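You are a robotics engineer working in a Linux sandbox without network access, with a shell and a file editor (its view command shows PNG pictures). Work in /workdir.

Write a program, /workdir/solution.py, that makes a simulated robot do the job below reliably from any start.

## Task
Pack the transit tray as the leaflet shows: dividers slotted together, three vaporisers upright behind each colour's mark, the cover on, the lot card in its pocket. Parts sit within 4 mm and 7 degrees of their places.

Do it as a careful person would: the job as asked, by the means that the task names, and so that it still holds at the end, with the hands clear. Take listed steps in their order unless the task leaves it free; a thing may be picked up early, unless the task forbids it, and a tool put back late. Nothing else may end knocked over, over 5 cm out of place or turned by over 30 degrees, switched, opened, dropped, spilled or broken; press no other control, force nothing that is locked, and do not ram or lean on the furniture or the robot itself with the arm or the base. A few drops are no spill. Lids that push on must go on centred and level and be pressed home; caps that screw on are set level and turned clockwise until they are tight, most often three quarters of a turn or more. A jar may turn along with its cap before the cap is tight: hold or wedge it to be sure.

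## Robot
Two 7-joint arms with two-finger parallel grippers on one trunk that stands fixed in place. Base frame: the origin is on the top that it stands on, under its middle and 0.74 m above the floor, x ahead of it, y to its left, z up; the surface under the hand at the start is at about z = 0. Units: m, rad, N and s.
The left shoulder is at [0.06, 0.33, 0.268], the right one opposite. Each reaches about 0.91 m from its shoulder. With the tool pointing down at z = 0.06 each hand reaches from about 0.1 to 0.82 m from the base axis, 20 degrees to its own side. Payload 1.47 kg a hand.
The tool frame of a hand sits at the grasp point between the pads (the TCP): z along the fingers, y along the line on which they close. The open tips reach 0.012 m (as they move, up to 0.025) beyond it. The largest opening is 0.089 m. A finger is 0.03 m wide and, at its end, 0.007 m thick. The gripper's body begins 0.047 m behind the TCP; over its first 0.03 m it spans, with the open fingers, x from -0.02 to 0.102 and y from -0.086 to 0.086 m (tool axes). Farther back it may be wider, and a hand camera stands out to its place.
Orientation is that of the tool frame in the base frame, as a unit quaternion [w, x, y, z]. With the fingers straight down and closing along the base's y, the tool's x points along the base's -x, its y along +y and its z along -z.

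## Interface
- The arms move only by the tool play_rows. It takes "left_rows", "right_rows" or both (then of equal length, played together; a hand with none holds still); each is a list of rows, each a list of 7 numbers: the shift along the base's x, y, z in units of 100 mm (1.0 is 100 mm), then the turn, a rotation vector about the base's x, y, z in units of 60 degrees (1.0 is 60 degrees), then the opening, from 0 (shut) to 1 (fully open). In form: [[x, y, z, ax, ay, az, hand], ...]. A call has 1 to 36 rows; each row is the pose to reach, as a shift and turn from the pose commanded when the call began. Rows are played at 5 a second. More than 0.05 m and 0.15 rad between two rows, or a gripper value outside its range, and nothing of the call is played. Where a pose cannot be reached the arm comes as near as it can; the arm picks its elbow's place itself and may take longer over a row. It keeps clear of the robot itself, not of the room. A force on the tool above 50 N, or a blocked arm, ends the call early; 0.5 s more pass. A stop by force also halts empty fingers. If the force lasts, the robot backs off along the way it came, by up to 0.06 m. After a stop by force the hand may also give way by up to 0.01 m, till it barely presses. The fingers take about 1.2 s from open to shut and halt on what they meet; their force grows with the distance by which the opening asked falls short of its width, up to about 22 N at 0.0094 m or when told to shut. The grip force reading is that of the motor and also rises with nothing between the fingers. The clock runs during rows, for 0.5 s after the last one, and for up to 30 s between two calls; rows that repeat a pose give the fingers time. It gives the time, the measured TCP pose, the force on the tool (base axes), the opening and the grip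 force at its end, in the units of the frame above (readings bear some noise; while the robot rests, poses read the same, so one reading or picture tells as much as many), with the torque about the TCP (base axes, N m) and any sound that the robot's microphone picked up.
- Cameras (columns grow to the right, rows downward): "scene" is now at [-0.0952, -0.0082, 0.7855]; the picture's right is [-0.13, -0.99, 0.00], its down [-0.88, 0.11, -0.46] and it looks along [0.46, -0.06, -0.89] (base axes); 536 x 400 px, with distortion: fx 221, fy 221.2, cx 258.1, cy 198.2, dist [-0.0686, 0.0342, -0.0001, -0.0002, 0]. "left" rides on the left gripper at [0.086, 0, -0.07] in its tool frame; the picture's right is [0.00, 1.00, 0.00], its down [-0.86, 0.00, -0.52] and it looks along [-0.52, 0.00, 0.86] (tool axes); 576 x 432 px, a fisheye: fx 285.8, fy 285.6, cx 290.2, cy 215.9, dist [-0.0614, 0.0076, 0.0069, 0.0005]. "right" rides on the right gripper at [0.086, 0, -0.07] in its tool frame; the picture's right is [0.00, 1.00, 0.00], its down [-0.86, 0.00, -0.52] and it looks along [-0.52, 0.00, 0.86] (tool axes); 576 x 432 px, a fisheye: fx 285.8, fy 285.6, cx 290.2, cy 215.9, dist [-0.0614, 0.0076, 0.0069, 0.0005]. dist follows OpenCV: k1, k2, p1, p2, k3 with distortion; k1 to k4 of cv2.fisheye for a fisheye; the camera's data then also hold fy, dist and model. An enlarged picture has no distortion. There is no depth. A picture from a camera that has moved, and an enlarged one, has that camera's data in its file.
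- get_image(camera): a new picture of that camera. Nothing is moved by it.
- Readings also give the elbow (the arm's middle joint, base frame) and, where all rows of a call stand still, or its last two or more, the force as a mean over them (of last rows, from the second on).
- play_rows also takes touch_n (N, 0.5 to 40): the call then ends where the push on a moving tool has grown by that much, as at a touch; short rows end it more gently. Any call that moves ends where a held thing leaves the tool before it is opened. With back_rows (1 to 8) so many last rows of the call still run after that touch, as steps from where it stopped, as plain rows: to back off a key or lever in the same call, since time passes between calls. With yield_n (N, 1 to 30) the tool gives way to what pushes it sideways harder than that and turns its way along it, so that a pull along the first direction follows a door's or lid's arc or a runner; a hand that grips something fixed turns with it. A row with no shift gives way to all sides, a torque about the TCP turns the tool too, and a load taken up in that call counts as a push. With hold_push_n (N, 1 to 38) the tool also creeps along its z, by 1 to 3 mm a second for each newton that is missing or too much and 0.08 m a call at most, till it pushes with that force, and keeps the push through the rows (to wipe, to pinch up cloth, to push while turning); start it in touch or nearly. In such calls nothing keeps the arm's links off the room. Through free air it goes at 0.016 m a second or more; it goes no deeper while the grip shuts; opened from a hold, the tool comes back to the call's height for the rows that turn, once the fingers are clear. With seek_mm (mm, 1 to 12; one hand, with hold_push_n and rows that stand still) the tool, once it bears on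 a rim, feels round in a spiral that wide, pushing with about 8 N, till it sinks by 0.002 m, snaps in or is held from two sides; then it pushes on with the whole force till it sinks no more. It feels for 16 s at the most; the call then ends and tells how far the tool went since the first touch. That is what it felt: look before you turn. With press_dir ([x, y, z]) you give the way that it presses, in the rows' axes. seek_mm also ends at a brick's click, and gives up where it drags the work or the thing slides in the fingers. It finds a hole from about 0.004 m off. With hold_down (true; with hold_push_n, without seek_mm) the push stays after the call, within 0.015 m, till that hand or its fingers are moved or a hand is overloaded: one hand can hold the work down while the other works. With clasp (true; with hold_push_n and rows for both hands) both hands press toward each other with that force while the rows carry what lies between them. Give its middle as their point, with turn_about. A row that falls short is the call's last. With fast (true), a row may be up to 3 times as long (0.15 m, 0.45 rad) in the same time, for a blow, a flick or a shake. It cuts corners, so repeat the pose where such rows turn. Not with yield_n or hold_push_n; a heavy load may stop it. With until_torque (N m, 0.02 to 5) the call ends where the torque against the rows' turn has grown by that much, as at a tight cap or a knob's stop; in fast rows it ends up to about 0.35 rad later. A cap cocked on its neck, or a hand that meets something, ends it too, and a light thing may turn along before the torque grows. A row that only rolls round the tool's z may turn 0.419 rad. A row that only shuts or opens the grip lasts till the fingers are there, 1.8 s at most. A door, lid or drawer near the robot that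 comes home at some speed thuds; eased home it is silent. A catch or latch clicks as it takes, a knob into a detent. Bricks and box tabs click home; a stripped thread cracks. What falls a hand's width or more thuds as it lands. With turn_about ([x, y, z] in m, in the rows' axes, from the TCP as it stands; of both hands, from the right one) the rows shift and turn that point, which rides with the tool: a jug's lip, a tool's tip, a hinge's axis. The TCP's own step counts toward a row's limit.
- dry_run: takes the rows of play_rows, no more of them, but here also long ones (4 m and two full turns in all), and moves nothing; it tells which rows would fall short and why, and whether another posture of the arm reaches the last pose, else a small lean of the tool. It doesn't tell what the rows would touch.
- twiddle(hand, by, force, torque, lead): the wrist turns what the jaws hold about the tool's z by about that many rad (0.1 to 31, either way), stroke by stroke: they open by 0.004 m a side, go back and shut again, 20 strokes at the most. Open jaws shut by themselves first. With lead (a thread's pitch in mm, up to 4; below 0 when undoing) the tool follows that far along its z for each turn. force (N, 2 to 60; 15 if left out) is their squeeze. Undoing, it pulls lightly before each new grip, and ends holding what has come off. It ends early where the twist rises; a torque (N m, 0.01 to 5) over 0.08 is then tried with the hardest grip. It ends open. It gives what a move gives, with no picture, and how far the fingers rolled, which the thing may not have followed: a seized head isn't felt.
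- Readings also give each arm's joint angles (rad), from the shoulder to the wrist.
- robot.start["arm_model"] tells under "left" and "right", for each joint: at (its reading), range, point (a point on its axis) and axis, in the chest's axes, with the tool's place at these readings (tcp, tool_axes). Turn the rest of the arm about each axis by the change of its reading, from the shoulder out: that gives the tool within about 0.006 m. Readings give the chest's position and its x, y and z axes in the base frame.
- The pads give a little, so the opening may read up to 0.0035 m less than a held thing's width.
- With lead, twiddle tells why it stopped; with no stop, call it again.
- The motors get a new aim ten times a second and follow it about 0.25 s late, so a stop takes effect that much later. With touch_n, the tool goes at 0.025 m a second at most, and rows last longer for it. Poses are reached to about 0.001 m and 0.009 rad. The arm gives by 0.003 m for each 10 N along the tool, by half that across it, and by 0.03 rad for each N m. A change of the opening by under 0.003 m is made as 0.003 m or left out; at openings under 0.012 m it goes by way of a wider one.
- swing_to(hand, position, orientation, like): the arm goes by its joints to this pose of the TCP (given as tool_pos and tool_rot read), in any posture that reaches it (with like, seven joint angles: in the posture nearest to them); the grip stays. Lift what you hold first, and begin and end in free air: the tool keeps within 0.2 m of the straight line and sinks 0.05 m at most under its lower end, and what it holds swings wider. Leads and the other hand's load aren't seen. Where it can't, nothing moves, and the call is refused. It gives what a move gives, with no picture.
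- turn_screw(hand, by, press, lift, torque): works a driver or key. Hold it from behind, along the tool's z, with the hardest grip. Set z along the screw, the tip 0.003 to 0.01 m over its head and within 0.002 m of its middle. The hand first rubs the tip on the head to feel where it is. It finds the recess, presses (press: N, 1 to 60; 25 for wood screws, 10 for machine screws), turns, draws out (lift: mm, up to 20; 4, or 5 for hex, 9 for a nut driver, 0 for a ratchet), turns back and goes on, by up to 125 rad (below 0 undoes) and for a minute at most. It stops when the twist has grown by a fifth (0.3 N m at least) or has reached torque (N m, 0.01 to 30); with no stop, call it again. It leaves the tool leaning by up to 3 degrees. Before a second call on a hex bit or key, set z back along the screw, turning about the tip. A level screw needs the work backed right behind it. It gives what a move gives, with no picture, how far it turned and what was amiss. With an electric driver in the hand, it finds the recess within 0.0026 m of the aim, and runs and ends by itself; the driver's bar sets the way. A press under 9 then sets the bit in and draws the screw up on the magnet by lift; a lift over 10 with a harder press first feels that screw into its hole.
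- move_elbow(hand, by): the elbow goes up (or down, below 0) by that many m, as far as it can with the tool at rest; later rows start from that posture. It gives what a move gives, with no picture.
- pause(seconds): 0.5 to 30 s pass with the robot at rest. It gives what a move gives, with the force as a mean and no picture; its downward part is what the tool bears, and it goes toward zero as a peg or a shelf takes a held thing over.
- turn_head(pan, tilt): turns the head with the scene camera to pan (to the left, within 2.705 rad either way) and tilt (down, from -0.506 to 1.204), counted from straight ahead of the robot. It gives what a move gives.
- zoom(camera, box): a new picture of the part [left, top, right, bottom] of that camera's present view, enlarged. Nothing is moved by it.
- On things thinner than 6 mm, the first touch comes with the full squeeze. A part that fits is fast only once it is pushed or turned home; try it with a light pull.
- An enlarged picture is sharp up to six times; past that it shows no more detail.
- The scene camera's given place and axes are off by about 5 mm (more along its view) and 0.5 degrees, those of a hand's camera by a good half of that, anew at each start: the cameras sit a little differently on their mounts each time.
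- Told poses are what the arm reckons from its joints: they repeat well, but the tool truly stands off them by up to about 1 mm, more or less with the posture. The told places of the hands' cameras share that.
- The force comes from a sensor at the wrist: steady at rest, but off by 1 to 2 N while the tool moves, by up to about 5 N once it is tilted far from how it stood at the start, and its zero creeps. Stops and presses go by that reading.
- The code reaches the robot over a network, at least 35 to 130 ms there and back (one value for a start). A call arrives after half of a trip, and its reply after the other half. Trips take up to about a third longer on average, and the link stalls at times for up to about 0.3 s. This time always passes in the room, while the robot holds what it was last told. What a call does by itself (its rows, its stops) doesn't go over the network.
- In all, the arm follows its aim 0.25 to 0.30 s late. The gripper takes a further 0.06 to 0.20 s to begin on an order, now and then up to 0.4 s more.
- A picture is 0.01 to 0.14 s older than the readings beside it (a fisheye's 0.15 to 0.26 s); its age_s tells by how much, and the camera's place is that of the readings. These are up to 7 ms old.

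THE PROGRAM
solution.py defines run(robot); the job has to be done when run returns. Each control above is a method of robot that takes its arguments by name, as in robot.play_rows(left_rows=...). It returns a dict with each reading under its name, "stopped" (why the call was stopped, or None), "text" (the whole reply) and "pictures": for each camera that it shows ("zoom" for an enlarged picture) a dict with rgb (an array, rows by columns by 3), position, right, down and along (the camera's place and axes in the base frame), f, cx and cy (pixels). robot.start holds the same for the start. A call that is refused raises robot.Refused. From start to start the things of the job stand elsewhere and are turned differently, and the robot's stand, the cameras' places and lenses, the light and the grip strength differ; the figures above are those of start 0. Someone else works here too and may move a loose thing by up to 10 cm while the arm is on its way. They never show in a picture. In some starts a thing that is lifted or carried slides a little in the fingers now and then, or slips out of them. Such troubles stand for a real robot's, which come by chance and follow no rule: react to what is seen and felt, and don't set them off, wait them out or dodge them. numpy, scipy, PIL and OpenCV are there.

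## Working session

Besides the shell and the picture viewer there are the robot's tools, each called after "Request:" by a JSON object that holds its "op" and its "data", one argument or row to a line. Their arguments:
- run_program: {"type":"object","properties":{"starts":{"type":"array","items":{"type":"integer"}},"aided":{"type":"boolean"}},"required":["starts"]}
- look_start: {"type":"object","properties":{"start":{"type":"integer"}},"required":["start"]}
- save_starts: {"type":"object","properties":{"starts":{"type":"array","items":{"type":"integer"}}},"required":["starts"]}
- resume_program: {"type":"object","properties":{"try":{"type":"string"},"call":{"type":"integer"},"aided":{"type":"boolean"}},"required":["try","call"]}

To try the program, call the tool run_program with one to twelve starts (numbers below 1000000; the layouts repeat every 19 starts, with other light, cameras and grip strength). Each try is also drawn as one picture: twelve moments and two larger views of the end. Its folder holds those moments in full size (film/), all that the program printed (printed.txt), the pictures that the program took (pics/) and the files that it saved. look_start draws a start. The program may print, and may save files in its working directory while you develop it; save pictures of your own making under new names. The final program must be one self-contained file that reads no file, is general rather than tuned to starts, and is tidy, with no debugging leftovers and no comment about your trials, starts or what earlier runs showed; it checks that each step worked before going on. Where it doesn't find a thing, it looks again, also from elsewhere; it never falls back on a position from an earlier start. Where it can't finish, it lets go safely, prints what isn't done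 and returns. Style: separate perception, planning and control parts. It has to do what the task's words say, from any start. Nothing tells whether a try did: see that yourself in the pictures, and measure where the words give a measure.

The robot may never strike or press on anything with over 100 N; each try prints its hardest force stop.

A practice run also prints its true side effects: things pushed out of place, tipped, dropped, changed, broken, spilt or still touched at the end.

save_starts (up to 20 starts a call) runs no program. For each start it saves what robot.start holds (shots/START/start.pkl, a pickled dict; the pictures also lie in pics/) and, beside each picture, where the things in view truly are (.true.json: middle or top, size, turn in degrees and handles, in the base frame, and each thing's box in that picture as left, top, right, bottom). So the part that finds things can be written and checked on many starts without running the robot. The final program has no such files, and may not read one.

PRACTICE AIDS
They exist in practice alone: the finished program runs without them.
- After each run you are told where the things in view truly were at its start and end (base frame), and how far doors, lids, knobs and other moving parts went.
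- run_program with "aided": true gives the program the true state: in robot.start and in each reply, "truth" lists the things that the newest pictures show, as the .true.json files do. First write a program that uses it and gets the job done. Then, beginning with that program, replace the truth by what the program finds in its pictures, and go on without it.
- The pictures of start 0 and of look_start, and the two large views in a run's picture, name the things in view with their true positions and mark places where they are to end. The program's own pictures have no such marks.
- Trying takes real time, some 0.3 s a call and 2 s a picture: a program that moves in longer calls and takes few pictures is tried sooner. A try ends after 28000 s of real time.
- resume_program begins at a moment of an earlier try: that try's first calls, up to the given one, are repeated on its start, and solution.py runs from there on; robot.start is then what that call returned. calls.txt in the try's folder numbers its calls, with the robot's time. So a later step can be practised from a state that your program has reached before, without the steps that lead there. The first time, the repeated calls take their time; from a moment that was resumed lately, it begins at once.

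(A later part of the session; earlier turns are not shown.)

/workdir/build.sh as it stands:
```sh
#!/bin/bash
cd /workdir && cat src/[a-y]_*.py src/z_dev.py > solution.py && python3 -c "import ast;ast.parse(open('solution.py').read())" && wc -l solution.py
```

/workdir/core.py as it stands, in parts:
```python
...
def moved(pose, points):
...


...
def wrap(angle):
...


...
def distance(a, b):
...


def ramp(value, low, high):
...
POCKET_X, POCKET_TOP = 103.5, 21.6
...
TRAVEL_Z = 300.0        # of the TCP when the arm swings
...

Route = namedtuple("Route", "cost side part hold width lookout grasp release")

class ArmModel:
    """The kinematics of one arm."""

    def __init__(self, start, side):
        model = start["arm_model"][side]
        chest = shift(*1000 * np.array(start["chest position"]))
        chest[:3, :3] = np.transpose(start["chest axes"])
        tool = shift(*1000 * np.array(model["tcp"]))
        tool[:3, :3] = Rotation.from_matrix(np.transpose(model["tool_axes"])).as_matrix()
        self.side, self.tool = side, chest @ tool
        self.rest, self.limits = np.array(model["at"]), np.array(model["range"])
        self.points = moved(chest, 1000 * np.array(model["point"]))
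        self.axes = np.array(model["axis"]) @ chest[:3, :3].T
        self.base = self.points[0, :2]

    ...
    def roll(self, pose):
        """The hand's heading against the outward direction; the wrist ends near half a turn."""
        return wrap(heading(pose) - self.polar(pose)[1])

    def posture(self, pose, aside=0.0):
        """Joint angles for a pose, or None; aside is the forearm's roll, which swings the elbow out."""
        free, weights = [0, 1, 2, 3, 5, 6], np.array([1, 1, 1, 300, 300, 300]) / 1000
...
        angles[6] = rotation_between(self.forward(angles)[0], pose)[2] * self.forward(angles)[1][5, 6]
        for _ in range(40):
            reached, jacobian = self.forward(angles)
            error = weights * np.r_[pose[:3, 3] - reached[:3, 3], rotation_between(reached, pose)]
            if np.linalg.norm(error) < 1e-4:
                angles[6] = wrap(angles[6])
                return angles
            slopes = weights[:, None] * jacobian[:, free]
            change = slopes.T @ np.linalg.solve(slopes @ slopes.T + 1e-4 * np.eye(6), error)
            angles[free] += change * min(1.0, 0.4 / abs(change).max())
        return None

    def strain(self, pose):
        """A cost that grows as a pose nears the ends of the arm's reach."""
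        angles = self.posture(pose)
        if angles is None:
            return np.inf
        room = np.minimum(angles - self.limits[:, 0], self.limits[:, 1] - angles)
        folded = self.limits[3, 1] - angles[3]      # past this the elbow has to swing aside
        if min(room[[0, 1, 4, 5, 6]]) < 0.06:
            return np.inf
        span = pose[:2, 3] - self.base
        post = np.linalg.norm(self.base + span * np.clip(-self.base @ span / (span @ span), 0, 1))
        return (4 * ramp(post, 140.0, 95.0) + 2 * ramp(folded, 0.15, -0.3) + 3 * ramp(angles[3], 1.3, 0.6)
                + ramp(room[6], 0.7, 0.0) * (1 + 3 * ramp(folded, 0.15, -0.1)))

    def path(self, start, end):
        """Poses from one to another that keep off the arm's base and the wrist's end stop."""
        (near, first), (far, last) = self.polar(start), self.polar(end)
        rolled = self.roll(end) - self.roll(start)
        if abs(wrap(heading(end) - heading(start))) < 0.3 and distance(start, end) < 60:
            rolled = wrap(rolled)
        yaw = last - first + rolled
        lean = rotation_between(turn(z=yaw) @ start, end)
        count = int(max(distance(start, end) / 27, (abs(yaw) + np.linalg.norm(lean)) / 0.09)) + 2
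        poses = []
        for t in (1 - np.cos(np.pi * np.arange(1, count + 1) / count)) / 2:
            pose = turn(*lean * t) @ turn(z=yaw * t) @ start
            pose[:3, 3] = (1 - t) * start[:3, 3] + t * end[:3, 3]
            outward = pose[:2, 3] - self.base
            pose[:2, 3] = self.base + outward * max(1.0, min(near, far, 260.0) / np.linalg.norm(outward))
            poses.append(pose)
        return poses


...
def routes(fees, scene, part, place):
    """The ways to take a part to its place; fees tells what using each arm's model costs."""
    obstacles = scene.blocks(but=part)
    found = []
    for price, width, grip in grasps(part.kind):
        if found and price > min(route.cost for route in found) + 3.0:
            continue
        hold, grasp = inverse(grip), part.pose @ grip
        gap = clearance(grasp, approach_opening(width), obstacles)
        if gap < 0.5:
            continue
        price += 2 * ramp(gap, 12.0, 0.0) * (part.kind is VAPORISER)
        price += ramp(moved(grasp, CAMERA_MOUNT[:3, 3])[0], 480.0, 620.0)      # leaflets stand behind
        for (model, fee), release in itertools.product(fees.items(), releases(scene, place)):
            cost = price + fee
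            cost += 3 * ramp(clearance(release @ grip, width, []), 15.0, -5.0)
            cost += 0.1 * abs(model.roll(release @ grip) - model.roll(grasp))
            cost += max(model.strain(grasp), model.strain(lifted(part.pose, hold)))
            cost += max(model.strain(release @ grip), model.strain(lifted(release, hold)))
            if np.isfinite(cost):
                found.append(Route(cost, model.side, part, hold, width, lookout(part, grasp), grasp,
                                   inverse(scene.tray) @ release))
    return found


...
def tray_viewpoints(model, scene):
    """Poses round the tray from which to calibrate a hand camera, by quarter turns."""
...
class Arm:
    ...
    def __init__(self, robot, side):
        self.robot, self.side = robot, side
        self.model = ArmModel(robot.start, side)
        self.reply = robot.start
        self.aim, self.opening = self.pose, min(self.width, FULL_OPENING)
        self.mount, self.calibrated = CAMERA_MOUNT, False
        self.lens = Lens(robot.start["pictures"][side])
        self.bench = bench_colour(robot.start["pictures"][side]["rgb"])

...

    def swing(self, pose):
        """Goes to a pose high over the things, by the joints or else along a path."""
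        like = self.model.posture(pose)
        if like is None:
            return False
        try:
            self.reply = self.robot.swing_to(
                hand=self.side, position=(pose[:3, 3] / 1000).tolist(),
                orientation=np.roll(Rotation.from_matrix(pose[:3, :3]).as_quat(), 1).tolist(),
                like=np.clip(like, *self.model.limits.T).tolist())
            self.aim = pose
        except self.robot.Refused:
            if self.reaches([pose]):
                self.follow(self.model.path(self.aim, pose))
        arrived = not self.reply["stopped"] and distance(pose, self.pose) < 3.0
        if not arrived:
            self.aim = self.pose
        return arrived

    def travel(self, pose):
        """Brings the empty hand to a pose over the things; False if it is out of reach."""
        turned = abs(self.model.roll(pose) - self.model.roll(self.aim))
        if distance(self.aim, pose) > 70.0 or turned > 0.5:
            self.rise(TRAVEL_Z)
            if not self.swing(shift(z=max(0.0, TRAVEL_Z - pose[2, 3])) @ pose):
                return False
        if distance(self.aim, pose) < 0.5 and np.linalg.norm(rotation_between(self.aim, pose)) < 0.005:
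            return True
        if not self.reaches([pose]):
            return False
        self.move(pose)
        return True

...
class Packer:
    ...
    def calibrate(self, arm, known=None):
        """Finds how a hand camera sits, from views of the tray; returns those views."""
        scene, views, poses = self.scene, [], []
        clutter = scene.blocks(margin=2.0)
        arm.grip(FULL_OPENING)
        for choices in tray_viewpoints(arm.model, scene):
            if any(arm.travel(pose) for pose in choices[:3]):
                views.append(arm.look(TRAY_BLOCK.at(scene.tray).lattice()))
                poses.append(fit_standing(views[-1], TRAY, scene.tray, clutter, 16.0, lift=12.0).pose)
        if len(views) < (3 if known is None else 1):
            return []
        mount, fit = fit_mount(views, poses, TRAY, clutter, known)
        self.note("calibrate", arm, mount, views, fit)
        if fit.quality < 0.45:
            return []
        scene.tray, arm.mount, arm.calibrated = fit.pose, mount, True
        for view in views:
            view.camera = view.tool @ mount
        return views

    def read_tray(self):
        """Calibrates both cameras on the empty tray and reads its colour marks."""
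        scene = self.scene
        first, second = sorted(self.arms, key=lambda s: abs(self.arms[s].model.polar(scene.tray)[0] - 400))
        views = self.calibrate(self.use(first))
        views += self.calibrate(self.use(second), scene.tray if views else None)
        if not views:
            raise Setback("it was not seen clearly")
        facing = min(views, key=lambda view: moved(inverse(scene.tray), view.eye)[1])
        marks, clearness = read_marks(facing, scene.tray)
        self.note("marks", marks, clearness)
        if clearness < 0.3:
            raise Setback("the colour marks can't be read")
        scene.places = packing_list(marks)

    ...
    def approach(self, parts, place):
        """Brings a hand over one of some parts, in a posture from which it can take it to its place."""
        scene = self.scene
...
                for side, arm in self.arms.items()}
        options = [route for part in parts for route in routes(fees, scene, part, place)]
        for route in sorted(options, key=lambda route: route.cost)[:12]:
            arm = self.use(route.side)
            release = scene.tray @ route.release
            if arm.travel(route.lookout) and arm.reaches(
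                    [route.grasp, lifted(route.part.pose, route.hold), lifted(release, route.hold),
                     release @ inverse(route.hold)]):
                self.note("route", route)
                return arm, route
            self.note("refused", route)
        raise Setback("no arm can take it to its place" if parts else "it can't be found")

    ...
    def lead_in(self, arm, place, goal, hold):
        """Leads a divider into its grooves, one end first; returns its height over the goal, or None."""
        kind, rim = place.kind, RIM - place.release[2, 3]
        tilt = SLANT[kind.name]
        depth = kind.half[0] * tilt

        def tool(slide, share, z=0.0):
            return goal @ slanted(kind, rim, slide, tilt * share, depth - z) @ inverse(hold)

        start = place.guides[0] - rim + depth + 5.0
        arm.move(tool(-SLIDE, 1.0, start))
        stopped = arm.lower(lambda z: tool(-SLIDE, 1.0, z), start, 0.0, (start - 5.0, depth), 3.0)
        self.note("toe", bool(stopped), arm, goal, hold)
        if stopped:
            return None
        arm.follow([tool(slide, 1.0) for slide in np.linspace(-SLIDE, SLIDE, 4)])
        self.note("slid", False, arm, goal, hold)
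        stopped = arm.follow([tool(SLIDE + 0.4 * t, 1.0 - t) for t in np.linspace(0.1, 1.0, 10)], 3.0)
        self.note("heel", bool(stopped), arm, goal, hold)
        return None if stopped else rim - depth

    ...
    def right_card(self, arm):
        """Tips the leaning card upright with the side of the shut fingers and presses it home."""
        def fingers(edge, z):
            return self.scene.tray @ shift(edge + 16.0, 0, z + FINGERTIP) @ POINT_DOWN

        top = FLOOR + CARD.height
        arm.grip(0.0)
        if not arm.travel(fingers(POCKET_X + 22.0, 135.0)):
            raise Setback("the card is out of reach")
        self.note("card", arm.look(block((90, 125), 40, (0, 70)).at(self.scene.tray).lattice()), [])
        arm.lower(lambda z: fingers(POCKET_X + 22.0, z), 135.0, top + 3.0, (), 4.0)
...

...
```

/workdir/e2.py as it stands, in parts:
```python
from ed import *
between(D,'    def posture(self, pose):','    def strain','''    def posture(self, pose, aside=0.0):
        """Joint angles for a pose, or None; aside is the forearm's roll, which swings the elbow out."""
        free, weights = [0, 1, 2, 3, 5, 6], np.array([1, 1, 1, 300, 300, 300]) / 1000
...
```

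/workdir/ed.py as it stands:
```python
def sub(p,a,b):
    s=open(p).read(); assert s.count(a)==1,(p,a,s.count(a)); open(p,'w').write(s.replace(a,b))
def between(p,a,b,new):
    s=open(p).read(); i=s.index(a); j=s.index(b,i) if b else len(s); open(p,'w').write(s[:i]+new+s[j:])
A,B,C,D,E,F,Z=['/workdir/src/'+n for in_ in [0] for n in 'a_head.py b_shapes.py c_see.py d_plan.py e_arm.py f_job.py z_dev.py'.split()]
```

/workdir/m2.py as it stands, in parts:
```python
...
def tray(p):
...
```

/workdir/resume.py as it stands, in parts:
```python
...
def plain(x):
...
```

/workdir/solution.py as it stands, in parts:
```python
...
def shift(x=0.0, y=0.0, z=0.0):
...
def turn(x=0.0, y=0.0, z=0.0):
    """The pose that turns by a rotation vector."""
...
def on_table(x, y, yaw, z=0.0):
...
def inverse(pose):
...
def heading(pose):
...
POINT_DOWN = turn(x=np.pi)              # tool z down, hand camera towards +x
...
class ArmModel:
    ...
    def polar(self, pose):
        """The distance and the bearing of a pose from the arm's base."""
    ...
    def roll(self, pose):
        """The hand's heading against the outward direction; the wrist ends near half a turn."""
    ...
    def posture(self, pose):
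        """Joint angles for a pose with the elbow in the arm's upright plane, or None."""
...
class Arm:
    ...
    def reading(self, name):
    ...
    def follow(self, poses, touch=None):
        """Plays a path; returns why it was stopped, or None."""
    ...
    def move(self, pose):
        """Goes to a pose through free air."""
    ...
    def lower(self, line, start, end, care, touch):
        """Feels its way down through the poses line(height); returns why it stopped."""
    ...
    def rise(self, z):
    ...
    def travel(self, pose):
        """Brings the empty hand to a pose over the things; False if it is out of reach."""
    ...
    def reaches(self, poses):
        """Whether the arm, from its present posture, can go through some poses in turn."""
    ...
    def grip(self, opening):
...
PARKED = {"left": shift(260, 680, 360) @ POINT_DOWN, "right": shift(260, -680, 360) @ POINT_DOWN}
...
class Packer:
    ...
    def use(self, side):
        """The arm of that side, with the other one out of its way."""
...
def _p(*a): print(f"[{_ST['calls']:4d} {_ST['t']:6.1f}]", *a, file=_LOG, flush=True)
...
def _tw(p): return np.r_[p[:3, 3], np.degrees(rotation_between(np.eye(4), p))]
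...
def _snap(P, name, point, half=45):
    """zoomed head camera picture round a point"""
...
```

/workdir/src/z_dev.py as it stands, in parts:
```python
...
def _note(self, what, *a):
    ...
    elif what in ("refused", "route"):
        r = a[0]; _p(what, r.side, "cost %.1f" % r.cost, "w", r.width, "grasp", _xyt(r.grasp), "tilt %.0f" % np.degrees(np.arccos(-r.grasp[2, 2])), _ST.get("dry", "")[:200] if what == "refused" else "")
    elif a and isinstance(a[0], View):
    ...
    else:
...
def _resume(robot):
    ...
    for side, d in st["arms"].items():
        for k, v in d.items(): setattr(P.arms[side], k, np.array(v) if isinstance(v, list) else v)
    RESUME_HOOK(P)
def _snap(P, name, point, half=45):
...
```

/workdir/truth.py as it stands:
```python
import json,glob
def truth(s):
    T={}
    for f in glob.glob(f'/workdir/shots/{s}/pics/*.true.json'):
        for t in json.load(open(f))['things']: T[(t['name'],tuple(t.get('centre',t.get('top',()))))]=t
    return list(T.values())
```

```bash
cd /workdir && cat > h3.py <<'EOF'
def _run(robot):
    P=Packer(robot);R,L=P.arms['right'],P.arms['left']
    tr=robot.start['truth'];tr=tr.get('things') if isinstance(tr,dict) else tr
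    t=[t for t in tr if t['name']=='transit tray'][0];tray=on_table(t['centre'][0]*1e3,t['centre'][1]*1e3,np.radians(t['yaw']))@shift(-7)
    near=min([tray@shift(0,s*14.3) for s in(1,-1)],key=lambda p:R.model.polar(p)[0])
    def J(a,tag,want=None):
        a.reply=robot.pause(seconds=0.5)
        _p(tag,np.round(a.reading('joint angles'),2).tolist(),'elbow',a.reading('elbow')*1e3,'' if want is None else _tw(inverse(want)@a.pose))
    def swing(a,pose,like):
        try: a.reply=robot.swing_to(hand=a.side,position=(pose[:3,3]/1000).tolist(),orientation=np.roll(Rotation.from_matrix(pose[:3,:3]).as_quat(),1).tolist(),like=np.clip(like,*a.model.limits.T).tolist());a.aim=pose;return True
        except robot.Refused: return False
    P.use('right');R.grip(0.)
    for aside in (2.8,-2.8):
      for flip in (0,np.pi):
        top=on_table(390,-275,heading(tray)+flip,300)@POINT_DOWN
        like=R.model.posture(top,aside);_p('--- aside',aside,'flip',flip,like)
        if like is None or not swing(R,top,like): continue
        J(R,'top',top)
        try:
            R.move(shift(z=-150)@top);J(R,'low',R.aim)
            at=lambda z,p=0.,x=0.:near@turn(z=flip)@shift(x,0,z)@turn(y=p)@POINT_DOWN
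            R.move(at(180));J(R,'over',at(180))
            R.move(at(90));J(R,'90',at(90))
            R.move(at(80,0.07));J(R,'tilt',at(80,.07))
            R.follow([at(80,.07,x) for x in(1,2,3,3)]);J(R,'slide',at(80,.07,3))
            R.follow([at(80-6*t,.07*(1-t),3) for t in np.linspace(.1,1,10)],8.);J(R,'level',at(74,0,3))
            R.lower(lambda z:at(z),74,48,(),8.);J(R,'48',at(48))
            R.move(at(180));R.rise(300)
        except Setback as e: _p(e);R.rise(300)
    for park in ((260,-680,360),(60,-680,360),(-120,-620,360),(420,-560,360)):
        pose=shift(*park)@POINT_DOWN
        if not swing(R,pose,R.model.posture(pose)): _p('no park',park);continue
        J(R,'=== park %s'%(park,))
        _snap(P,'park',(150,-330,200),100)
        L.travel(on_table(330,-60,-1.5,300)@POINT_DOWN)
        for flip in (0,np.pi):
            at=lambda z:near@turn(z=flip)@shift(0,0,z)@POINT_DOWN
            _p('left flip',flip,L.reaches([at(300)]),L.reaches([at(180),at(48)]))
        L.travel(PARKED['left'])
EOF
./build.sh && cat h3.py >> solution.py
```

```text
1673 solution.py
```

Request:
{"op": "run_program", "data": {
  "starts": [13,14],
  "aided": true
}}

```text
start 13: the program ran to its end; ended at 172 s after 112 calls; force stops 0; side effects: none; picture: runs/014_start13/film.png
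truly, at the start (base frame, m): transit tray middle [0.238, -0.25, 0.019], turned -87.0 degrees; long divider middle [0.372, -0.277, 0.027], turned -79.0 degrees; long divider middle [0.396, -0.272, 0.027], turned -79.0 degrees; short divider middle [0.419, -0.268, 0.027], turned -79.0 degrees; short divider middle [0.443, -0.263, 0.027], turned -79.0 degrees; short divider middle [0.466, -0.259, 0.027], turned -79.0 degrees; lot card middle [0.49, -0.254, 0.03], turned -79.0 degrees; pink vaporiser middle [0.512, 0.019, 0.055], turned -124.0 degrees; pink vaporiser middle [0.358, -0.025, 0.055], turned -80.0 degrees; pink vaporiser middle [0.253, 0.028, 0.055], turned -108.0 degrees; orange vaporiser middle [0.459, -0.027, 0.055], turned -104.0 degrees; orange vaporiser middle [0.227, -0.108, 0.055], turned -94.0 degrees; orange vaporiser middle [0.144, -0.049, 0.055], turned -107.0 degrees; white vaporiser middle [0.312, -0.019, 0.055], turned -91.0 degrees; white vaporiser middle [0.354, -0.143, 0.055], turned -59.0 degrees; white vaporiser middle [0.43, -0.141, 0.055], turned -80.0 degrees
truly, at the end (base frame, m): transit tray middle [0.238, -0.25, 0.019], turned -87.0 degrees; long divider middle [0.372, -0.277, 0.027], turned -79.0 degrees; long divider middle [0.396, -0.272, 0.027], turned -79.0 degrees; short divider middle [0.419, -0.268, 0.027], turned -79.0 degrees; short divider middle [0.443, -0.263, 0.027], turned -79.0 degrees; short divider middle [0.466, -0.259, 0.027], turned -79.0 degrees; lot card middle [0.49, -0.254, 0.03], turned -79.0 degrees; pink vaporiser middle [0.512, 0.019, 0.055], turned -124.0 degrees; pink vaporiser middle [0.358, -0.025, 0.055], turned -80.0 degrees; pink vaporiser middle [0.253, 0.028, 0.055], turned -108.0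 degrees; orange vaporiser middle [0.459, -0.027, 0.055], turned -104.0 degrees; orange vaporiser middle [0.227, -0.108, 0.055], turned -94.0 degrees; orange vaporiser middle [0.144, -0.049, 0.055], turned -107.0 degrees; white vaporiser middle [0.312, -0.019, 0.055], turned -91.0 degrees; white vaporiser middle [0.354, -0.143, 0.055], turned -59.0 degrees; white vaporiser middle [0.43, -0.141, 0.055], turned -80.0 degrees

start 14: the program ran to its end; ended at 172 s after 112 calls; force stops 0; side effects: none; picture: runs/014_start14/film.png
truly, at the start (base frame, m): transit tray middle [0.242, -0.287, 0.019], turned -66.0 degrees; long divider middle [0.372, -0.29, 0.027], turned -90.0 degrees; long divider middle [0.396, -0.29, 0.027], turned -90.0 degrees; short divider middle [0.42, -0.29, 0.027], turned -90.0 degrees; short divider middle [0.444, -0.29, 0.027], turned -90.0 degrees; short divider middle [0.468, -0.29, 0.027], turned -90.0 degrees; lot card middle [0.492, -0.29, 0.03], turned -90.0 degrees; pink vaporiser middle [0.506, 0.008, 0.055], turned -111.0 degrees; pink vaporiser middle [0.378, -0.042, 0.055], turned -78.0 degrees; pink vaporiser middle [0.192, -0.046, 0.055], turned -130.0 degrees; orange vaporiser middle [0.471, -0.109, 0.055], turned -67.0 degrees; orange vaporiser middle [0.197, -0.116, 0.055], turned -116.0 degrees; orange vaporiser middle [0.253, -0.086, 0.055], turned -119.0 degrees; white vaporiser middle [0.308, -0.046, 0.055], turned -74.0 degrees; white vaporiser middle [0.451, -0.191, 0.055], turned -111.0 degrees; white vaporiser middle [0.409, -0.1, 0.055], turned -84.0 degrees
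truly, at the end (base frame, m): transit tray middle [0.242, -0.287, 0.019], turned -66.0 degrees; long divider middle [0.372, -0.29, 0.027], turned -90.0 degrees; long divider middle [0.396, -0.29, 0.027], turned -90.0 degrees; short divider middle [0.42, -0.29, 0.027], turned -90.0 degrees; short divider middle [0.444, -0.29, 0.027], turned -90.0 degrees; short divider middle [0.468, -0.29, 0.027], turned -90.0 degrees; lot card middle [0.492, -0.29, 0.03], turned -90.0 degrees; pink vaporiser middle [0.506, 0.008, 0.055], turned -111.0 degrees; pink vaporiser middle [0.378, -0.042, 0.055], turned -78.0 degrees; pink vaporiser middle [0.192, -0.046, 0.055], turned -130.0 degrees; orange vaporiser middle [0.471, -0.109, 0.055], turned -67.0 degrees; orange vaporiser middle [0.197, -0.116, 0.055], turned -116.0 degrees; orange vaporiser middle [0.253, -0.086, 0.055], turned -119.0 degrees; white vaporiser middle [0.308, -0.046, 0.055], turned -74.0 degrees; white vaporiser middle [0.451, -0.191, 0.055], turned -111.0 degrees; white vaporiser middle [0.409, -0.1, 0.055], turned -84.0 degrees
```

```bash
cd /workdir; cut -c14-330 runs/014_start14/log.txt; echo; grep "park\|left\|DRY" runs/014_start13/log.txt | cut -c14-300
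```

```text
 --- aside 2.8 flip 0 [ 1.9 -0.3 -1.5  1.8  2.8 -1.4 -1.4]
 top [1.96, -0.39, -1.44, 1.83, 2.75, -1.38, -1.38] elbow [ 148.  -406.8  542.1] [-0.1 -0.3  0.1  0.1  0.1  0. ]
 low [2.18, -0.46, -1.73, 2.14, 2.59, -1.0, -1.24] elbow [ 179.9 -413.   527.1] [-0.2 -0.1  0.1  0.1  0.1  0. ]
 over [1.3, -0.67, -0.66, 2.65, 2.7, -1.09, -1.02] elbow [  51.9 -482.1  524.1] [ 0.4  0.1  0.   0.  -0.   0. ]
 90 [1.37, -0.44, -0.85, 2.78, 2.63, -0.73, -1.02] elbow [  80.1 -431.2  546.9] [ 0.2 -0.3  0.   0.  -0.   0. ]
 tilt [1.4, -0.46, -0.97, 2.79, 2.63, -0.69, -1.11] elbow [  85.1 -440.9  543. ] [-0.1  0.3 -0.2  0.1  0.2 -0. ]
 slide [1.4, -0.47, -0.98, 2.79, 2.63, -0.69, -1.12] elbow [  83.9 -442.   543.1] [-0.3  0.5 -0.1  0.1  0.2 -0. ]
 level [1.4, -0.39, -0.92, 2.8, 2.62, -0.66, -1.04] elbow [  87.3 -418.2  550.9] [-0.1 -0.   0.1 -0.1 -0.1  0.1]
 48 [1.51, -0.27, -1.05, 2.81, 2.66, -0.52, -1.08] elbow [ 102.  -387.1  557. ] [-0.1 -0.1 -0.3  0.1 -0.1  0.2]
 --- aside 2.8 flip 3.141592653589793 [ 1.9 -0.3 -1.5  1.8  2.8 -1.4  1.7]
 top [1.96, -0.34, -1.48, 1.82, 2.8, -1.36, 1.71] elbow [ 142.8 -395.9  545.9] [ 0.1  0.2 -0.5  0.1 -0.2  0.2]
 low [2.2, -0.43, -1.77, 2.13, 2.63, -0.99, 1.87] elbow [ 179.  -405.9  530. ] [-0.1  0.3 -0.3  0.1 -0.2  0.2]
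 over [1.3, -0.66, -0.67, 2.65, 2.7, -1.09, 2.12] elbow [  53.1 -480.   525.1] [ 0.1  0.4  0.2  0.4 -0.1  0.2]
 90 [1.36, -0.44, -0.85, 2.79, 2.63, -0.73, 2.11] elbow [  78.8 -430.9  547. ] [-0.2 -0.5  0.4  0.1  0.1  0.2]
 tilt [1.37, -0.36, -0.78, 2.8, 2.62, -0.68, 2.2] elbow [  83.1 -404.   555.9] [ 0.4 -0.3  0.1 -0.1  0.3 -0.1]
 slide [1.37, -0.35, -0.77, 2.8, 2.63, -0.68, 2.2] elbow [  82.9 -402.   556. ] [-0.5 -0.4  0.  -0.1  0.3 -0.1]
 level [1.39, -0.38, -0.88, 2.8, 2.65, -0.65, 2.1] elbow [  86.  -413.   553.1] [ 0.1  0.2 -0.2 -0.2  0.1 -0.1]
 48 [1.48, -0.26, -1.02, 2.81, 2.68, -0.52, 2.03] elbow [  99.9 -383.   558.2] [ 0.2 -0.1  0.1 -0.2 -0.  -0.1]
 --- aside -2.8 flip 0 [-1.6 -0.3  1.5  1.8 -2.8 -1.4 -2.2]
 top [-1.63, -0.32, 1.5, 1.82, -2.82, -1.36, -2.19] elbow [ 117.2 -245.1  547. ] [ 0.2 -0.6  0.2 -0.1 -0.1 -0.1]
 low [-1.87, -0.41, 1.78, 2.13, -2.65, -0.98, -2.35] elbow [ 147. -223.  532.] [ 0.3  0.3 -0.4 -0.2 -0.  -0.1]
 over [-0.84, -0.7, 0.69, 2.66, -2.66, -1.11, -2.5] elbow [ -20. -190.  518.] [-0.2 -0.   0.2  0.2  0.   0. ]
 90 [-0.91, -0.49, 0.88, 2.79, -2.58, -0.75, -2.5] elbow [  26.  -220.1  542.9] [-0.6  0.1 -0.4  0.  -0.   0. ]
 tilt [-0.96, -0.37, 0.88, 2.79, -2.6, -0.7, -2.54] elbow [  50.1 -245.9  553.1] [-0.6 -0.4 -0.5 -0.   0.2 -0. ]
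 slide [-0.97, -0.36, 0.88, 2.79, -2.61, -0.7, -2.55] elbow [  53.  -247.9  553.8] [ 0.2  0.2 -0.2 -0.   0.2 -0. ]
 level [-0.95, -0.41, 0.94, 2.8, -2.6, -0.66, -2.48] elbow [  43.9 -234.   548.8] [-0.4  0.4  0.3 -0.1  0.1  0.1]
 48 [-1.04, -0.3, 1.08, 2.81, -2.62, -0.54, -2.44] elbow [  68.1 -252.9  555.1] [-0.4  0.3 -0.6 -0.1  0.1  0.1]
 --- aside -2.8 flip 3.141592653589793 [-1.6 -0.3  1.5  1.8 -2.8 -1.4  0.9]
 top [-1.64, -0.38, 1.46, 1.83, -2.76, -1.38, 0.88] elbow [ 119.2 -230.   542.1] [ 0.5 -0.7 -0.2  0.3 -0.  -0.2]
 low [-1.84, -0.45, 1.74, 2.14, -2.61, -0.99, 0.75] elbow [ 145.9 -213.9  528.8] [ 0.3 -0.3  0.1 -0.1 -0.1 -0.2]
 over [-0.77, -0.65, 0.65, 2.65, -2.71, -1.08, 0.72] elbow [ -21.9 -207.   525.9] [ 0.2  0.2  0.   0.1  0.1 -0.1]
 90 [-0.84, -0.43, 0.84, 2.78, -2.65, -0.72, 0.72] elbow [  28.  -236.   548.9] [ 0.  -0.3  0.   0.2  0.  -0.1]
 tilt [-0.82, -0.45, 0.92, 2.79, -2.66, -0.67, 0.82] elbow [  23.1 -230.1  545.9] [-0.  -0.1 -0.1  0.1  0.1 -0.1]
 slide [-0.81, -0.46, 0.92, 2.79, -2.66, -0.67, 0.83] elbow [  21.1 -228.1  545. ] [-0.1  0.2  0.   0.1  0.1 -0.1]
 level [-0.83, -0.37, 0.88, 2.79, -2.66, -0.64, 0.77] elbow [  39.9 -247.9  554.1] [-0.4  0.3  0.1 -0.1 -0.1 -0.1]
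 48 [-0.94, -0.25, 1.01, 2.8, -2.7, -0.51, 0.82] elbow [  69.1 -267.9  558.9] [ 0.3 -0.1 -0.4 -0.1 -0.1 -0.1]
 === park (260, -680, 360) [-1.01, -0.25, -0.04, 1.92, -0.01, 1.47, -1.04] elbow [  46.9 -313.   565. ] 
 DRY ['left_rows'] left hand would fall short: row 3 (row 3: the arm would meet the other arm; short by 0.055 m and 0.087 rad; no clear posture reaches the last pose from here)
 DRY ['left_rows'] left hand would fall short: row 3, 4, 5 (row 3: the arm would meet the other arm; short by 0.083 m and 0.105 rad; another posture of the arm reaches the last pose)
 left flip 0 False False
 DRY ['left_rows'] left hand would fall short: row 6, 7 (row 6: the arm would meet the other arm; short by 0.007 m and 0.07 rad; no clear posture reaches the last pose from here)
 DRY ['left_rows'] left hand would fall short: row 6, 7, 8, 9 (row 6: the arm would meet the other arm; short by 0.024 m and 0.227 rad; another posture of the arm reaches the last pose)
 left flip 3.141592653589793 False False
 === park (60, -680, 360) [-1.5, -0.43, -0.05, 2.08, -0.02, 1.49, -1.55] elbow [  51.9 -257.   556.1] 
 DRY ['left_rows'] left hand would fall short: row 3 (row 3: the arm would meet the other arm; short by 0.079 m and 0.122 rad; no clear posture reaches the last pose from here)
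 DRY ['left_rows'] left hand would fall short: row 3, 4, 5 (row 3: the arm would meet the other arm; short by 0.064 m and 0.07 rad; no clear posture reaches the last pose from here; it does with the tool turned by [-0.244, -0.105, 0.0] rad about the base axes)
 left flip 0 False False
 DRY ['left_rows'] left hand would fall short: row 6, 7 (row 6: the arm would meet the other arm; short by 0.029 m and 0.314 rad; no clear posture reaches the last pose from here)
 DRY ['left_rows'] left hand would fall short: row 6, 7, 8, 9 (row 6: the arm would meet the other arm; short by 0.044 m and 0.436 rad; no clear posture reaches the last pose from here; it does with the tool turned by [-0.105, 0.244, 0.0] rad about the base axes)
 left flip 3.141592653589793 False False
 === park (-120, -620, 360) [-2.03, -0.46, -0.08, 2.1, -0.03, 1.5, -2.09] elbow [  93.1 -254.2  554.1] 
 DRY ['left_rows'] left hand would fall short: row 3 (row 3: the arm would meet the other arm; short by 0.073 m and 0.105 rad; no clear posture reaches the last pose from here)
 DRY ['left_rows'] left hand would fall short: row 3, 4, 5 (row 3: the arm would meet the other arm; short by 0.047 m and 0.052 rad; no clear posture reaches the last pose from here; it does with the tool turned by [-0.244, -0.105, 0.0] rad about the base axes)
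 left flip 0 False False
 DRY ['left_rows'] left hand would fall short: row 5, 6, 7 (row 5: the arm would meet the other arm; short by 0.008 m and 0.087 rad; no clear posture reaches the last pose from here)
 DRY ['left_rows'] left hand would fall short: row 6, 7, 8, 9 (row 6: the arm would meet the other arm; short by 0.018 m and 0.175 rad; no clear posture reaches the last pose from here; it does with the tool turned by [-0.105, 0.244, 0.0] rad about the base axes)
 left flip 3.141592653589793 False False
 === park (420, -560, 360) [-0.57, -0.16, 0.0, 1.84, -0.0, 1.47, -0.56] elbow [  64.  -331.9  566.1] 
 left flip 0 True True
 left flip 3.141592653589793 True True
 end; real 255 s

 === park (260, -680, 360) [-1.0, -0.25, -0.04, 1.92, -0.01, 1.47, -1.04] elbow [  46.  -313.1  564.8] 
 DRY ['left_rows'] left hand would fall short: row 2 (row 2: the arm would meet the other arm; short by 0.023 m and 0.0 rad; no clear posture reaches the last pose from here)
 DRY ['left_rows'] left hand would fall short: row 3, 4, 5 (row 3: the arm would meet the other arm; short by 0.029 m and 0.0 rad; another posture of the arm reaches the last pose)
 left flip 0 False False
 DRY ['left_rows'] left hand would fall short: row 7, 8 (row 7: the arm would meet the other arm; short by 0.004 m and 0.052 rad; no clear posture reaches the last pose from here)
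 DRY ['left_rows'] left hand would fall short: row 8, 9, 10 (row 8: the arm would meet the other arm; short by 0.012 m and 0.157 rad; another posture of the arm reaches the last pose)
 left flip 3.141592653589793 False False
 === park (60, -680, 360) [-1.5, -0.43, -0.05, 2.08, -0.02, 1.49, -1.54] elbow [  52.2 -256.9  556. ] 
 DRY ['left_rows'] left hand would fall short: row 2 (row 2: the arm would meet the other arm; short by 0.04 m and 0.0 rad; no clear posture reaches the last pose from here)
 DRY ['left_rows'] left hand would fall short: row 3, 4 (row 3: the arm would meet the other arm; short by 0.013 m and 0.0 rad; another posture of the arm reaches the last pose)
 left flip 0 False False
 DRY ['left_rows'] left hand would fall short: row 7, 8 (row 7: the arm would meet the other arm; short by 0.009 m and 0.122 rad; no clear posture reaches the last pose from here)
 left flip 3.141592653589793 False True
 === park (-120, -620, 360) [-2.03, -0.46, -0.07, 2.1, -0.03, 1.5, -2.09] elbow [  93.  -255.1  554. ] 
 DRY ['left_rows'] left hand would fall short: row 2 (row 2: the arm would meet the other arm; short by 0.019 m and 0.0 rad; no clear posture reaches the last pose from here; it does with the tool turned by [-0.524, -0.035, 0.0] rad about the base axes)
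 DRY ['left_rows'] left hand would fall short: row 3, 4 (row 3: the arm would meet the other arm; short by 0.004 m and 0.0 rad; another posture of the arm reaches the last pose)
 left flip 0 False False
 DRY ['left_rows'] left hand would fall short: row 7, 8 (row 7: the arm would meet the other arm; short by 0.006 m and 0.087 rad; no clear posture reaches the last pose from here; it does with the tool turned by [-0.524, -0.035, 0.0] rad about the base axes)
 left flip 3.141592653589793 False True
 === park (420, -560, 360) [-0.56, -0.17, -0.02, 1.85, 0.0, 1.47, -0.57] elbow [  60.9 -332.2  565.9] 
 DRY ['left_rows'] left hand would fall short: row 2 (row 2: the arm would meet the other arm; short by 0.013 m and 0.0 rad; no clear posture reaches the last pose from here; it does with the tool turned by [-0.192, 0.175, 0.0] rad about the base axes)
 DRY ['left_rows'] left hand would fall short: row 3, 4, 5 (row 3: the arm would meet the other arm; short by 0.031 m and 0.0 rad; another posture of the arm reaches the last pose)
 left flip 0 False False
 DRY ['left_rows'] left hand would fall short: row 8 (row 8: the arm would meet the other arm; short by 0.008 m and 0.122 rad; no clear posture reaches the last pose from here; it does with the tool turned by [-0.192, 0.175, 0.0] rad about the base axes)
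 DRY ['left_rows'] left hand would fall short: row 7, 8, 9, 10 (row 7: the arm would meet the other arm; short by 0.005 m and 0.07 rad; another posture of the arm reaches the last pose)
 left flip 3.141592653589793 False False
```

```bash
cd /workdir && cat > e3.py <<'EOF'
from ed import *
sub(D,'''    """The kinematics of one arm."""

    def __init__(self, start, side):
''','''    """The kinematics of one arm with its forearm at a given roll.

    Rolled over, the wrist stands beyond the hand, which spares the elbow close to the arm's base.
    """

    def __init__(self, start, side, forearm=0.0):
''')
sub(D,"self.side, self.tool = side, chest @ tool","self.side, self.forearm, self.tool = side, forearm, chest @ tool")
sub(D,'''        return wrap(heading(pose) - self.polar(pose)[1])''','''        return wrap(heading(pose) - self.polar(pose)[1] + self.forearm * self.axes[0, 2])''')
sub(D,'''    def posture(self, pose, aside=0.0):
        """Joint angles for a pose, or None; aside is the forearm's roll, which swings the elbow out."""''','''    def posture(self, pose):
        """Joint angles for a pose, or None."""''')
sub(D,'''        angles = np.array([self.polar(pose)[1] * self.axes[0, 2], -0.5, 0.0, 2.4, aside, 1.2 * np.cos(aside), 0.0])
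''','''        angles = np.array([0.8, -0.5, -0.6, 2.4, self.forearm, -1.1, 0.0] if self.forearm else
                          [0.0, -0.3, 0.0, 2.2, 0.0, 1.3, 0.0])
        angles[0] += self.polar(pose)[1] * self.axes[0, 2]
        free = [0, 1, 2, 3, 5, 6] if self.forearm else [0, 1, 3, 4, 5, 6]
''')
sub(D,'''        free, weights = [0, 1, 2, 3, 5, 6], np.array([1, 1, 1, 300, 300, 300]) / 1000
''','''        weights = np.array([1, 1, 1, 300, 300, 300]) / 1000
''')
between(D,'        folded = self.limits','    def path','''        folded = self.limits[3, 1] - angles[3]
        if min(room[[0, 1, 4, 5, 6]]) < 0.06 or folded < -0.03:
            return np.inf
        span = pose[:2, 3] - self.base
        post = np.linalg.norm(self.base + span * np.clip(-self.base @ span / (span @ span), 0, 1))
        other_arm = np.linalg.norm(moved(pose, [(0, 0, 0), (60, 0, -70)])[:, :2] - self.base * (1, -1), axis=1)
        return (4 * ramp(post, 140.0, 95.0) + 6 * ramp(other_arm.min(), 235.0, 195.0)
                + 3 * ramp(folded, 0.2, -0.03) + 3 * ramp(angles[3], 1.3, 0.6)
                + ramp(room[6], 0.7, 0.0) * (1 + 3 * ramp(folded, 0.15, -0.1) + 4 * bool(self.forearm)))

''')
sub(D,'"cost side part hold','"cost model part hold')
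sub(D,"Route(cost, model.side, part","Route(cost, model, part")
sub(E,'''        self.model = ArmModel(robot.start, side)
''','''        self.plain, self.rolled_over = ArmModel(robot.start, side), ArmModel(robot.start, side, 2.8)
        self.model = self.plain
''')
between(E,'    def swing(self, pose):','        if distance(self.aim, pose) < 0.5','''    def swing(self, pose, model):
        """Goes to a pose high over the things, by the joints or else along a path."""
        like = model.posture(pose)
        if like is None:
            return False
        try:
            self.reply = self.robot.swing_to(
                hand=self.side, position=(pose[:3, 3] / 1000).tolist(),
                orientation=np.roll(Rotation.from_matrix(pose[:3, :3]).as_quat(), 1).tolist(),
                like=np.clip(like, *model.limits.T).tolist())
            self.aim = pose
        except self.robot.Refused:
            if self.reaches([pose]):
                self.follow(self.model.path(self.aim, pose))
        self.model = self.rolled_over if self.reading("joint angles")[4] > 1.8 else self.plain
        arrived = not self.reply["stopped"] and distance(pose, self.pose) < 3.0
        if not arrived:
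            self.aim = self.pose
        return arrived

    def travel(self, pose, model=None):
        """Brings the empty hand to a pose over the things; False if it is out of reach."""
        model = model or self.plain
        turned = abs(model.roll(pose) - model.roll(self.aim))
        if distance(self.aim, pose) > 70.0 or turned > 0.5 or model is not self.model:
            self.rise(TRAVEL_Z)
            if not self.swing(shift(z=max(0.0, TRAVEL_Z - pose[2, 3])) @ pose, model):
                return False
''')
sub(F,"self.arms[s].model.polar(scene.tray)","self.arms[s].plain.polar(scene.tray)")
sub(F,"tray_viewpoints(arm.model, scene)","tray_viewpoints(arm.plain, scene)")
sub(F,'''        fees = {arm.model: 0.5 * (side != self.busy) + 6.0 * (not arm.calibrated)
                for side, arm in self.arms.items()}
''','''        fees = {}
        for side, arm in self.arms.items():
            fees[arm.plain] = 0.5 * (side != self.busy) + 6.0 * (not arm.calibrated)
            if arm.plain.polar(scene.tray)[0] < 290.0:
                fees[arm.rolled_over] = fees[arm.plain] + 0.8
''')
sub(F,'''            arm = self.use(route.side)''','''            arm = self.use(route.model.side)''')
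sub(F,"arm.travel(route.lookout) and","arm.travel(route.lookout, route.model) and")
sub(F,"arm.travel(fingers(POCKET_X + 22.0, 135.0))","arm.travel(fingers(POCKET_X + 22.0, 135.0), arm.model)")
sub(F,"(start - 5.0, depth), 3.0)","(start - 5.0, depth), 8.0)")
sub(F,"np.linspace(0.1, 1.0, 10)], 3.0)","np.linspace(0.1, 1.0, 10)], 9.0)")
sub(Z,'_p(what, r.side, "cost','_p(what, r.model.side, r.model.forearm, "cost')
sub(Z,'''        for k, v in d.items(): setattr(P.arms[side], k, np.array(v) if isinstance(v, list) else v)''','''        for k, v in d.items(): setattr(P.arms[side], k, np.array(v) if isinstance(v, list) else v)
        if P.arms[side].reading("joint angles")[4] > 1.8: P.arms[side].model = P.arms[side].rolled_over''')
EOF
python3 e3.py; ./build.sh; cat t8.py
```

```text
1688 solution.py
from dev import *
from truth import truth
for s in range(19):
    st=pickle.load(open(f'shots/{s}/start.pkl','rb'));M=[ArmModel(st,x) for x in('left','right')];T=truth(s);sc=Scene()
    K={k.name:k for k in(LONG,SHORT,CARD,VAPORISER)}
    for t in T:
        p=on_table(t['centre'][0]*1e3,t['centre'][1]*1e3,np.radians(t['yaw']))
        if 'tray' in t['name']: sc.tray=p@shift(-7)
        elif 'vapor' in t['name']: sc.loose.append(Part(VAPORISER,p,t['name'].split()[0]))
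        elif t['name'] in K: sc.loose.append(Part(K[t['name']],shift(z=3.9)@p))
    sc.loose.sort(key=lambda p:p.pose[0,3]);sc.places=packing_list(COLOURS);out=[];busy='right';t0=time.time()
    for pl in sc.places:
        part=next((p for p in sc.loose if p.kind is pl.kind and p.colour==pl.colour),None)
        if part is None: continue
        R=sorted(routes({m:0.5*(m.side!=busy) for m in M},sc,part,pl),key=lambda r:r.cost);sc.loose.remove(part)
        if not R: out.append('NONE(%s)'%pl);continue
        r=R[0];busy=r.side;tl=np.degrees(np.arccos(min(1,-r.grasp[2,2])))
        out.append('%s%.1f%s%s'%(r.side[0],r.cost,'W' if r.width>20 else '','p%.0f'%tl if tl>1 else ''))
    print(s,' '.join(out),'| cal',[[len(c) for c in tray_viewpoints(m,sc)] for m in M],'%.0fs'%(time.time()-t0))
```

```bash
cd /workdir && python3 - <<'EOF'
from ed import *
p='/workdir/t8.py'
sub(p,"routes({m:0.5*(m.side!=busy) for m in M},sc,part,pl)","routes({m:0.5*(m.side!=busy)+0.8*bool(m.forearm) for m in M+[ArmModel(st,m.side,2.8) for m in M if m.polar(sc.tray)[0]<290]},sc,part,pl)")
sub(p,"busy=r.side;","busy=r.model.side;")
sub(p,"%(r.side[0],","%(r.model.side[0].upper() if r.model.forearm else r.model.side[0],")
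EOF
python3 t8.py
```

```text
0 r0.0 r0.0 r0.1 r0.1 r0.1 l2.0p14 l0.0 l0.3 l0.5 l0.3 l0.1 l0.0 l0.1 l0.1 l0.9 | cal [[9, 9, 9, 6], [9, 9, 9, 9]] 6s
1 r0.0 r0.1 r0.1 r0.1 r0.1 l1.7 l0.0 l0.1 l1.0p14 l0.0 l0.0 l0.5 l0.0 l0.0 l6.0 | cal [[9, 9, 9, 6], [9, 8, 9, 9]] 6s
2 r0.0 r0.0 r0.1 r0.2 r0.2 l1.3 l0.0 l0.3 l0.0 l1.0p14 l0.3 l1.2 l0.1 l0.3 l0.2 | cal [[9, 9, 9, 9], [9, 9, 9, 9]] 6s
3 r0.1 r0.1 r0.0 l0.6 l0.2 l3.3p26 r1.5 l2.3 l0.3 l0.3 l0.0 l0.0 l0.0 l0.0 l0.5 | cal [[9, 9, 9, 7], [9, 9, 9, 8]] 13s
4 r0.0 r0.0 r0.1 r0.1 r0.1 l3.0p26 l0.1 l0.1 l0.6 l1.0p14 l0.1 l1.6p14 l0.0 l0.0 l2.8 | cal [[9, 9, 9, 6], [9, 6, 9, 9]] 5s
5 r0.0 r0.0 r0.1 r0.1 r0.2 l1.7 l0.1 l0.1 l0.0 l0.0 l0.1 l0.1 l0.1 l0.1 l0.3 | cal [[9, 9, 9, 9], [9, 9, 9, 9]] 5s
6 R0.8 R0.8 R1.0 R0.9 R0.9 r0.0 r0.0 r0.8 R0.9 r0.1 r1.1p14 R0.9 r0.2 r1.8p14 R1.1 | cal [[0, 4, 6, 4], [6, 9, 9, 9]] 11s
7 r0.0 r0.0 r0.1 r0.1 r0.1 l1.4 l0.0 l0.3 l1.0p14 l0.1 l0.1 l0.2 l0.2 l0.0 l0.4 | cal [[9, 9, 9, 6], [9, 9, 9, 9]] 6s
8 r0.0 r0.0 r0.2 r0.1 r0.2 r0.4 r0.0 l0.6 l0.1 l0.1 l0.1 l0.1 l0.1 l0.1 l0.6 | cal [[9, 9, 9, 9], [9, 9, 9, 9]] 6s
9 r0.0 r0.0 r0.1 r0.1 r0.1 l1.4 l0.3 l0.1 r3.4p14 l1.4 l0.1 l0.3 l0.0 r0.5 l6.7 | cal [[9, 9, 9, 6], [9, 6, 9, 9]] 6s
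10 r0.0 r0.0 r0.1 r0.1 r0.2 l0.6 l0.1 l0.1 l0.5 l0.0 l0.1 l0.0 l0.0 l0.1 r0.8 | cal [[9, 9, 9, 9], [9, 9, 9, 9]] 6s
11 r0.0 r0.0 r0.1 r0.1 r0.1 l3.5 l0.7 l0.1 l0.1 l0.5 l0.2 l0.0 l0.0 l0.0 r3.0 | cal [[9, 9, 9, 6], [9, 7, 9, 9]] 7s
12 r0.0 r0.0 r0.1 r0.1 r0.1 l2.1p14 l0.0 l0.1 l0.0 l0.1 l0.1 l1.1p14 l0.0 l0.0 l0.3 | cal [[9, 9, 9, 9], [9, 6, 9, 9]] 7s
13 R0.8 R0.8 R0.9 R0.9 R0.9 r0.3 r0.6 r1.6 r1.1p14 r0.2 r1.2p14 r1.5p14 r0.7 R1.8p14 r2.3 | cal [[0, 0, 3, 2], [6, 9, 9, 9]] 12s
14 R0.8 R0.8 R0.9 R1.0 R0.9 r1.9 r0.8 r2.6p26 R0.9 R0.9 R1.9p14 r1.6p14 r0.8 R1.9p14 r0.3 | cal [[0, 0, 3, 0], [6, 9, 9, 9]] 15s
15 R0.8 R0.9 R0.9 r2.1 l10.2 l1.3 l0.5 r1.8 R0.8 r0.5 r1.2p14 r1.6p14 r1.0p14 R1.8p14 r3.1 | cal [[0, 0, 2, 2], [6, 9, 9, 9]] 13s
16 r0.0 r0.0 r0.1 r0.1 r0.1 l2.6p26 l0.1 l0.1 l0.5 l2.1p26 l0.1 l0.6 l0.1 l0.1 l0.2 | cal [[9, 9, 9, 6], [9, 6, 9, 9]] 8s
17 R0.8 R0.8 R0.9 R0.9 R1.0 l1.9 l0.5 r1.1 r2.4p26 r0.1 r1.1p14 r0.7 r0.1 r1.7 r0.8 | cal [[0, 3, 6, 4], [9, 9, 9, 9]] 13s
18 r0.0 r0.0 r0.2 r0.1 r0.2 l1.6p14 l0.1 l0.1 l0.0 l0.0 l0.1 l0.2 l0.0 l0.1 r1.5 | cal [[9, 9, 9, 6], [9, 9, 9, 9]] 6s
```

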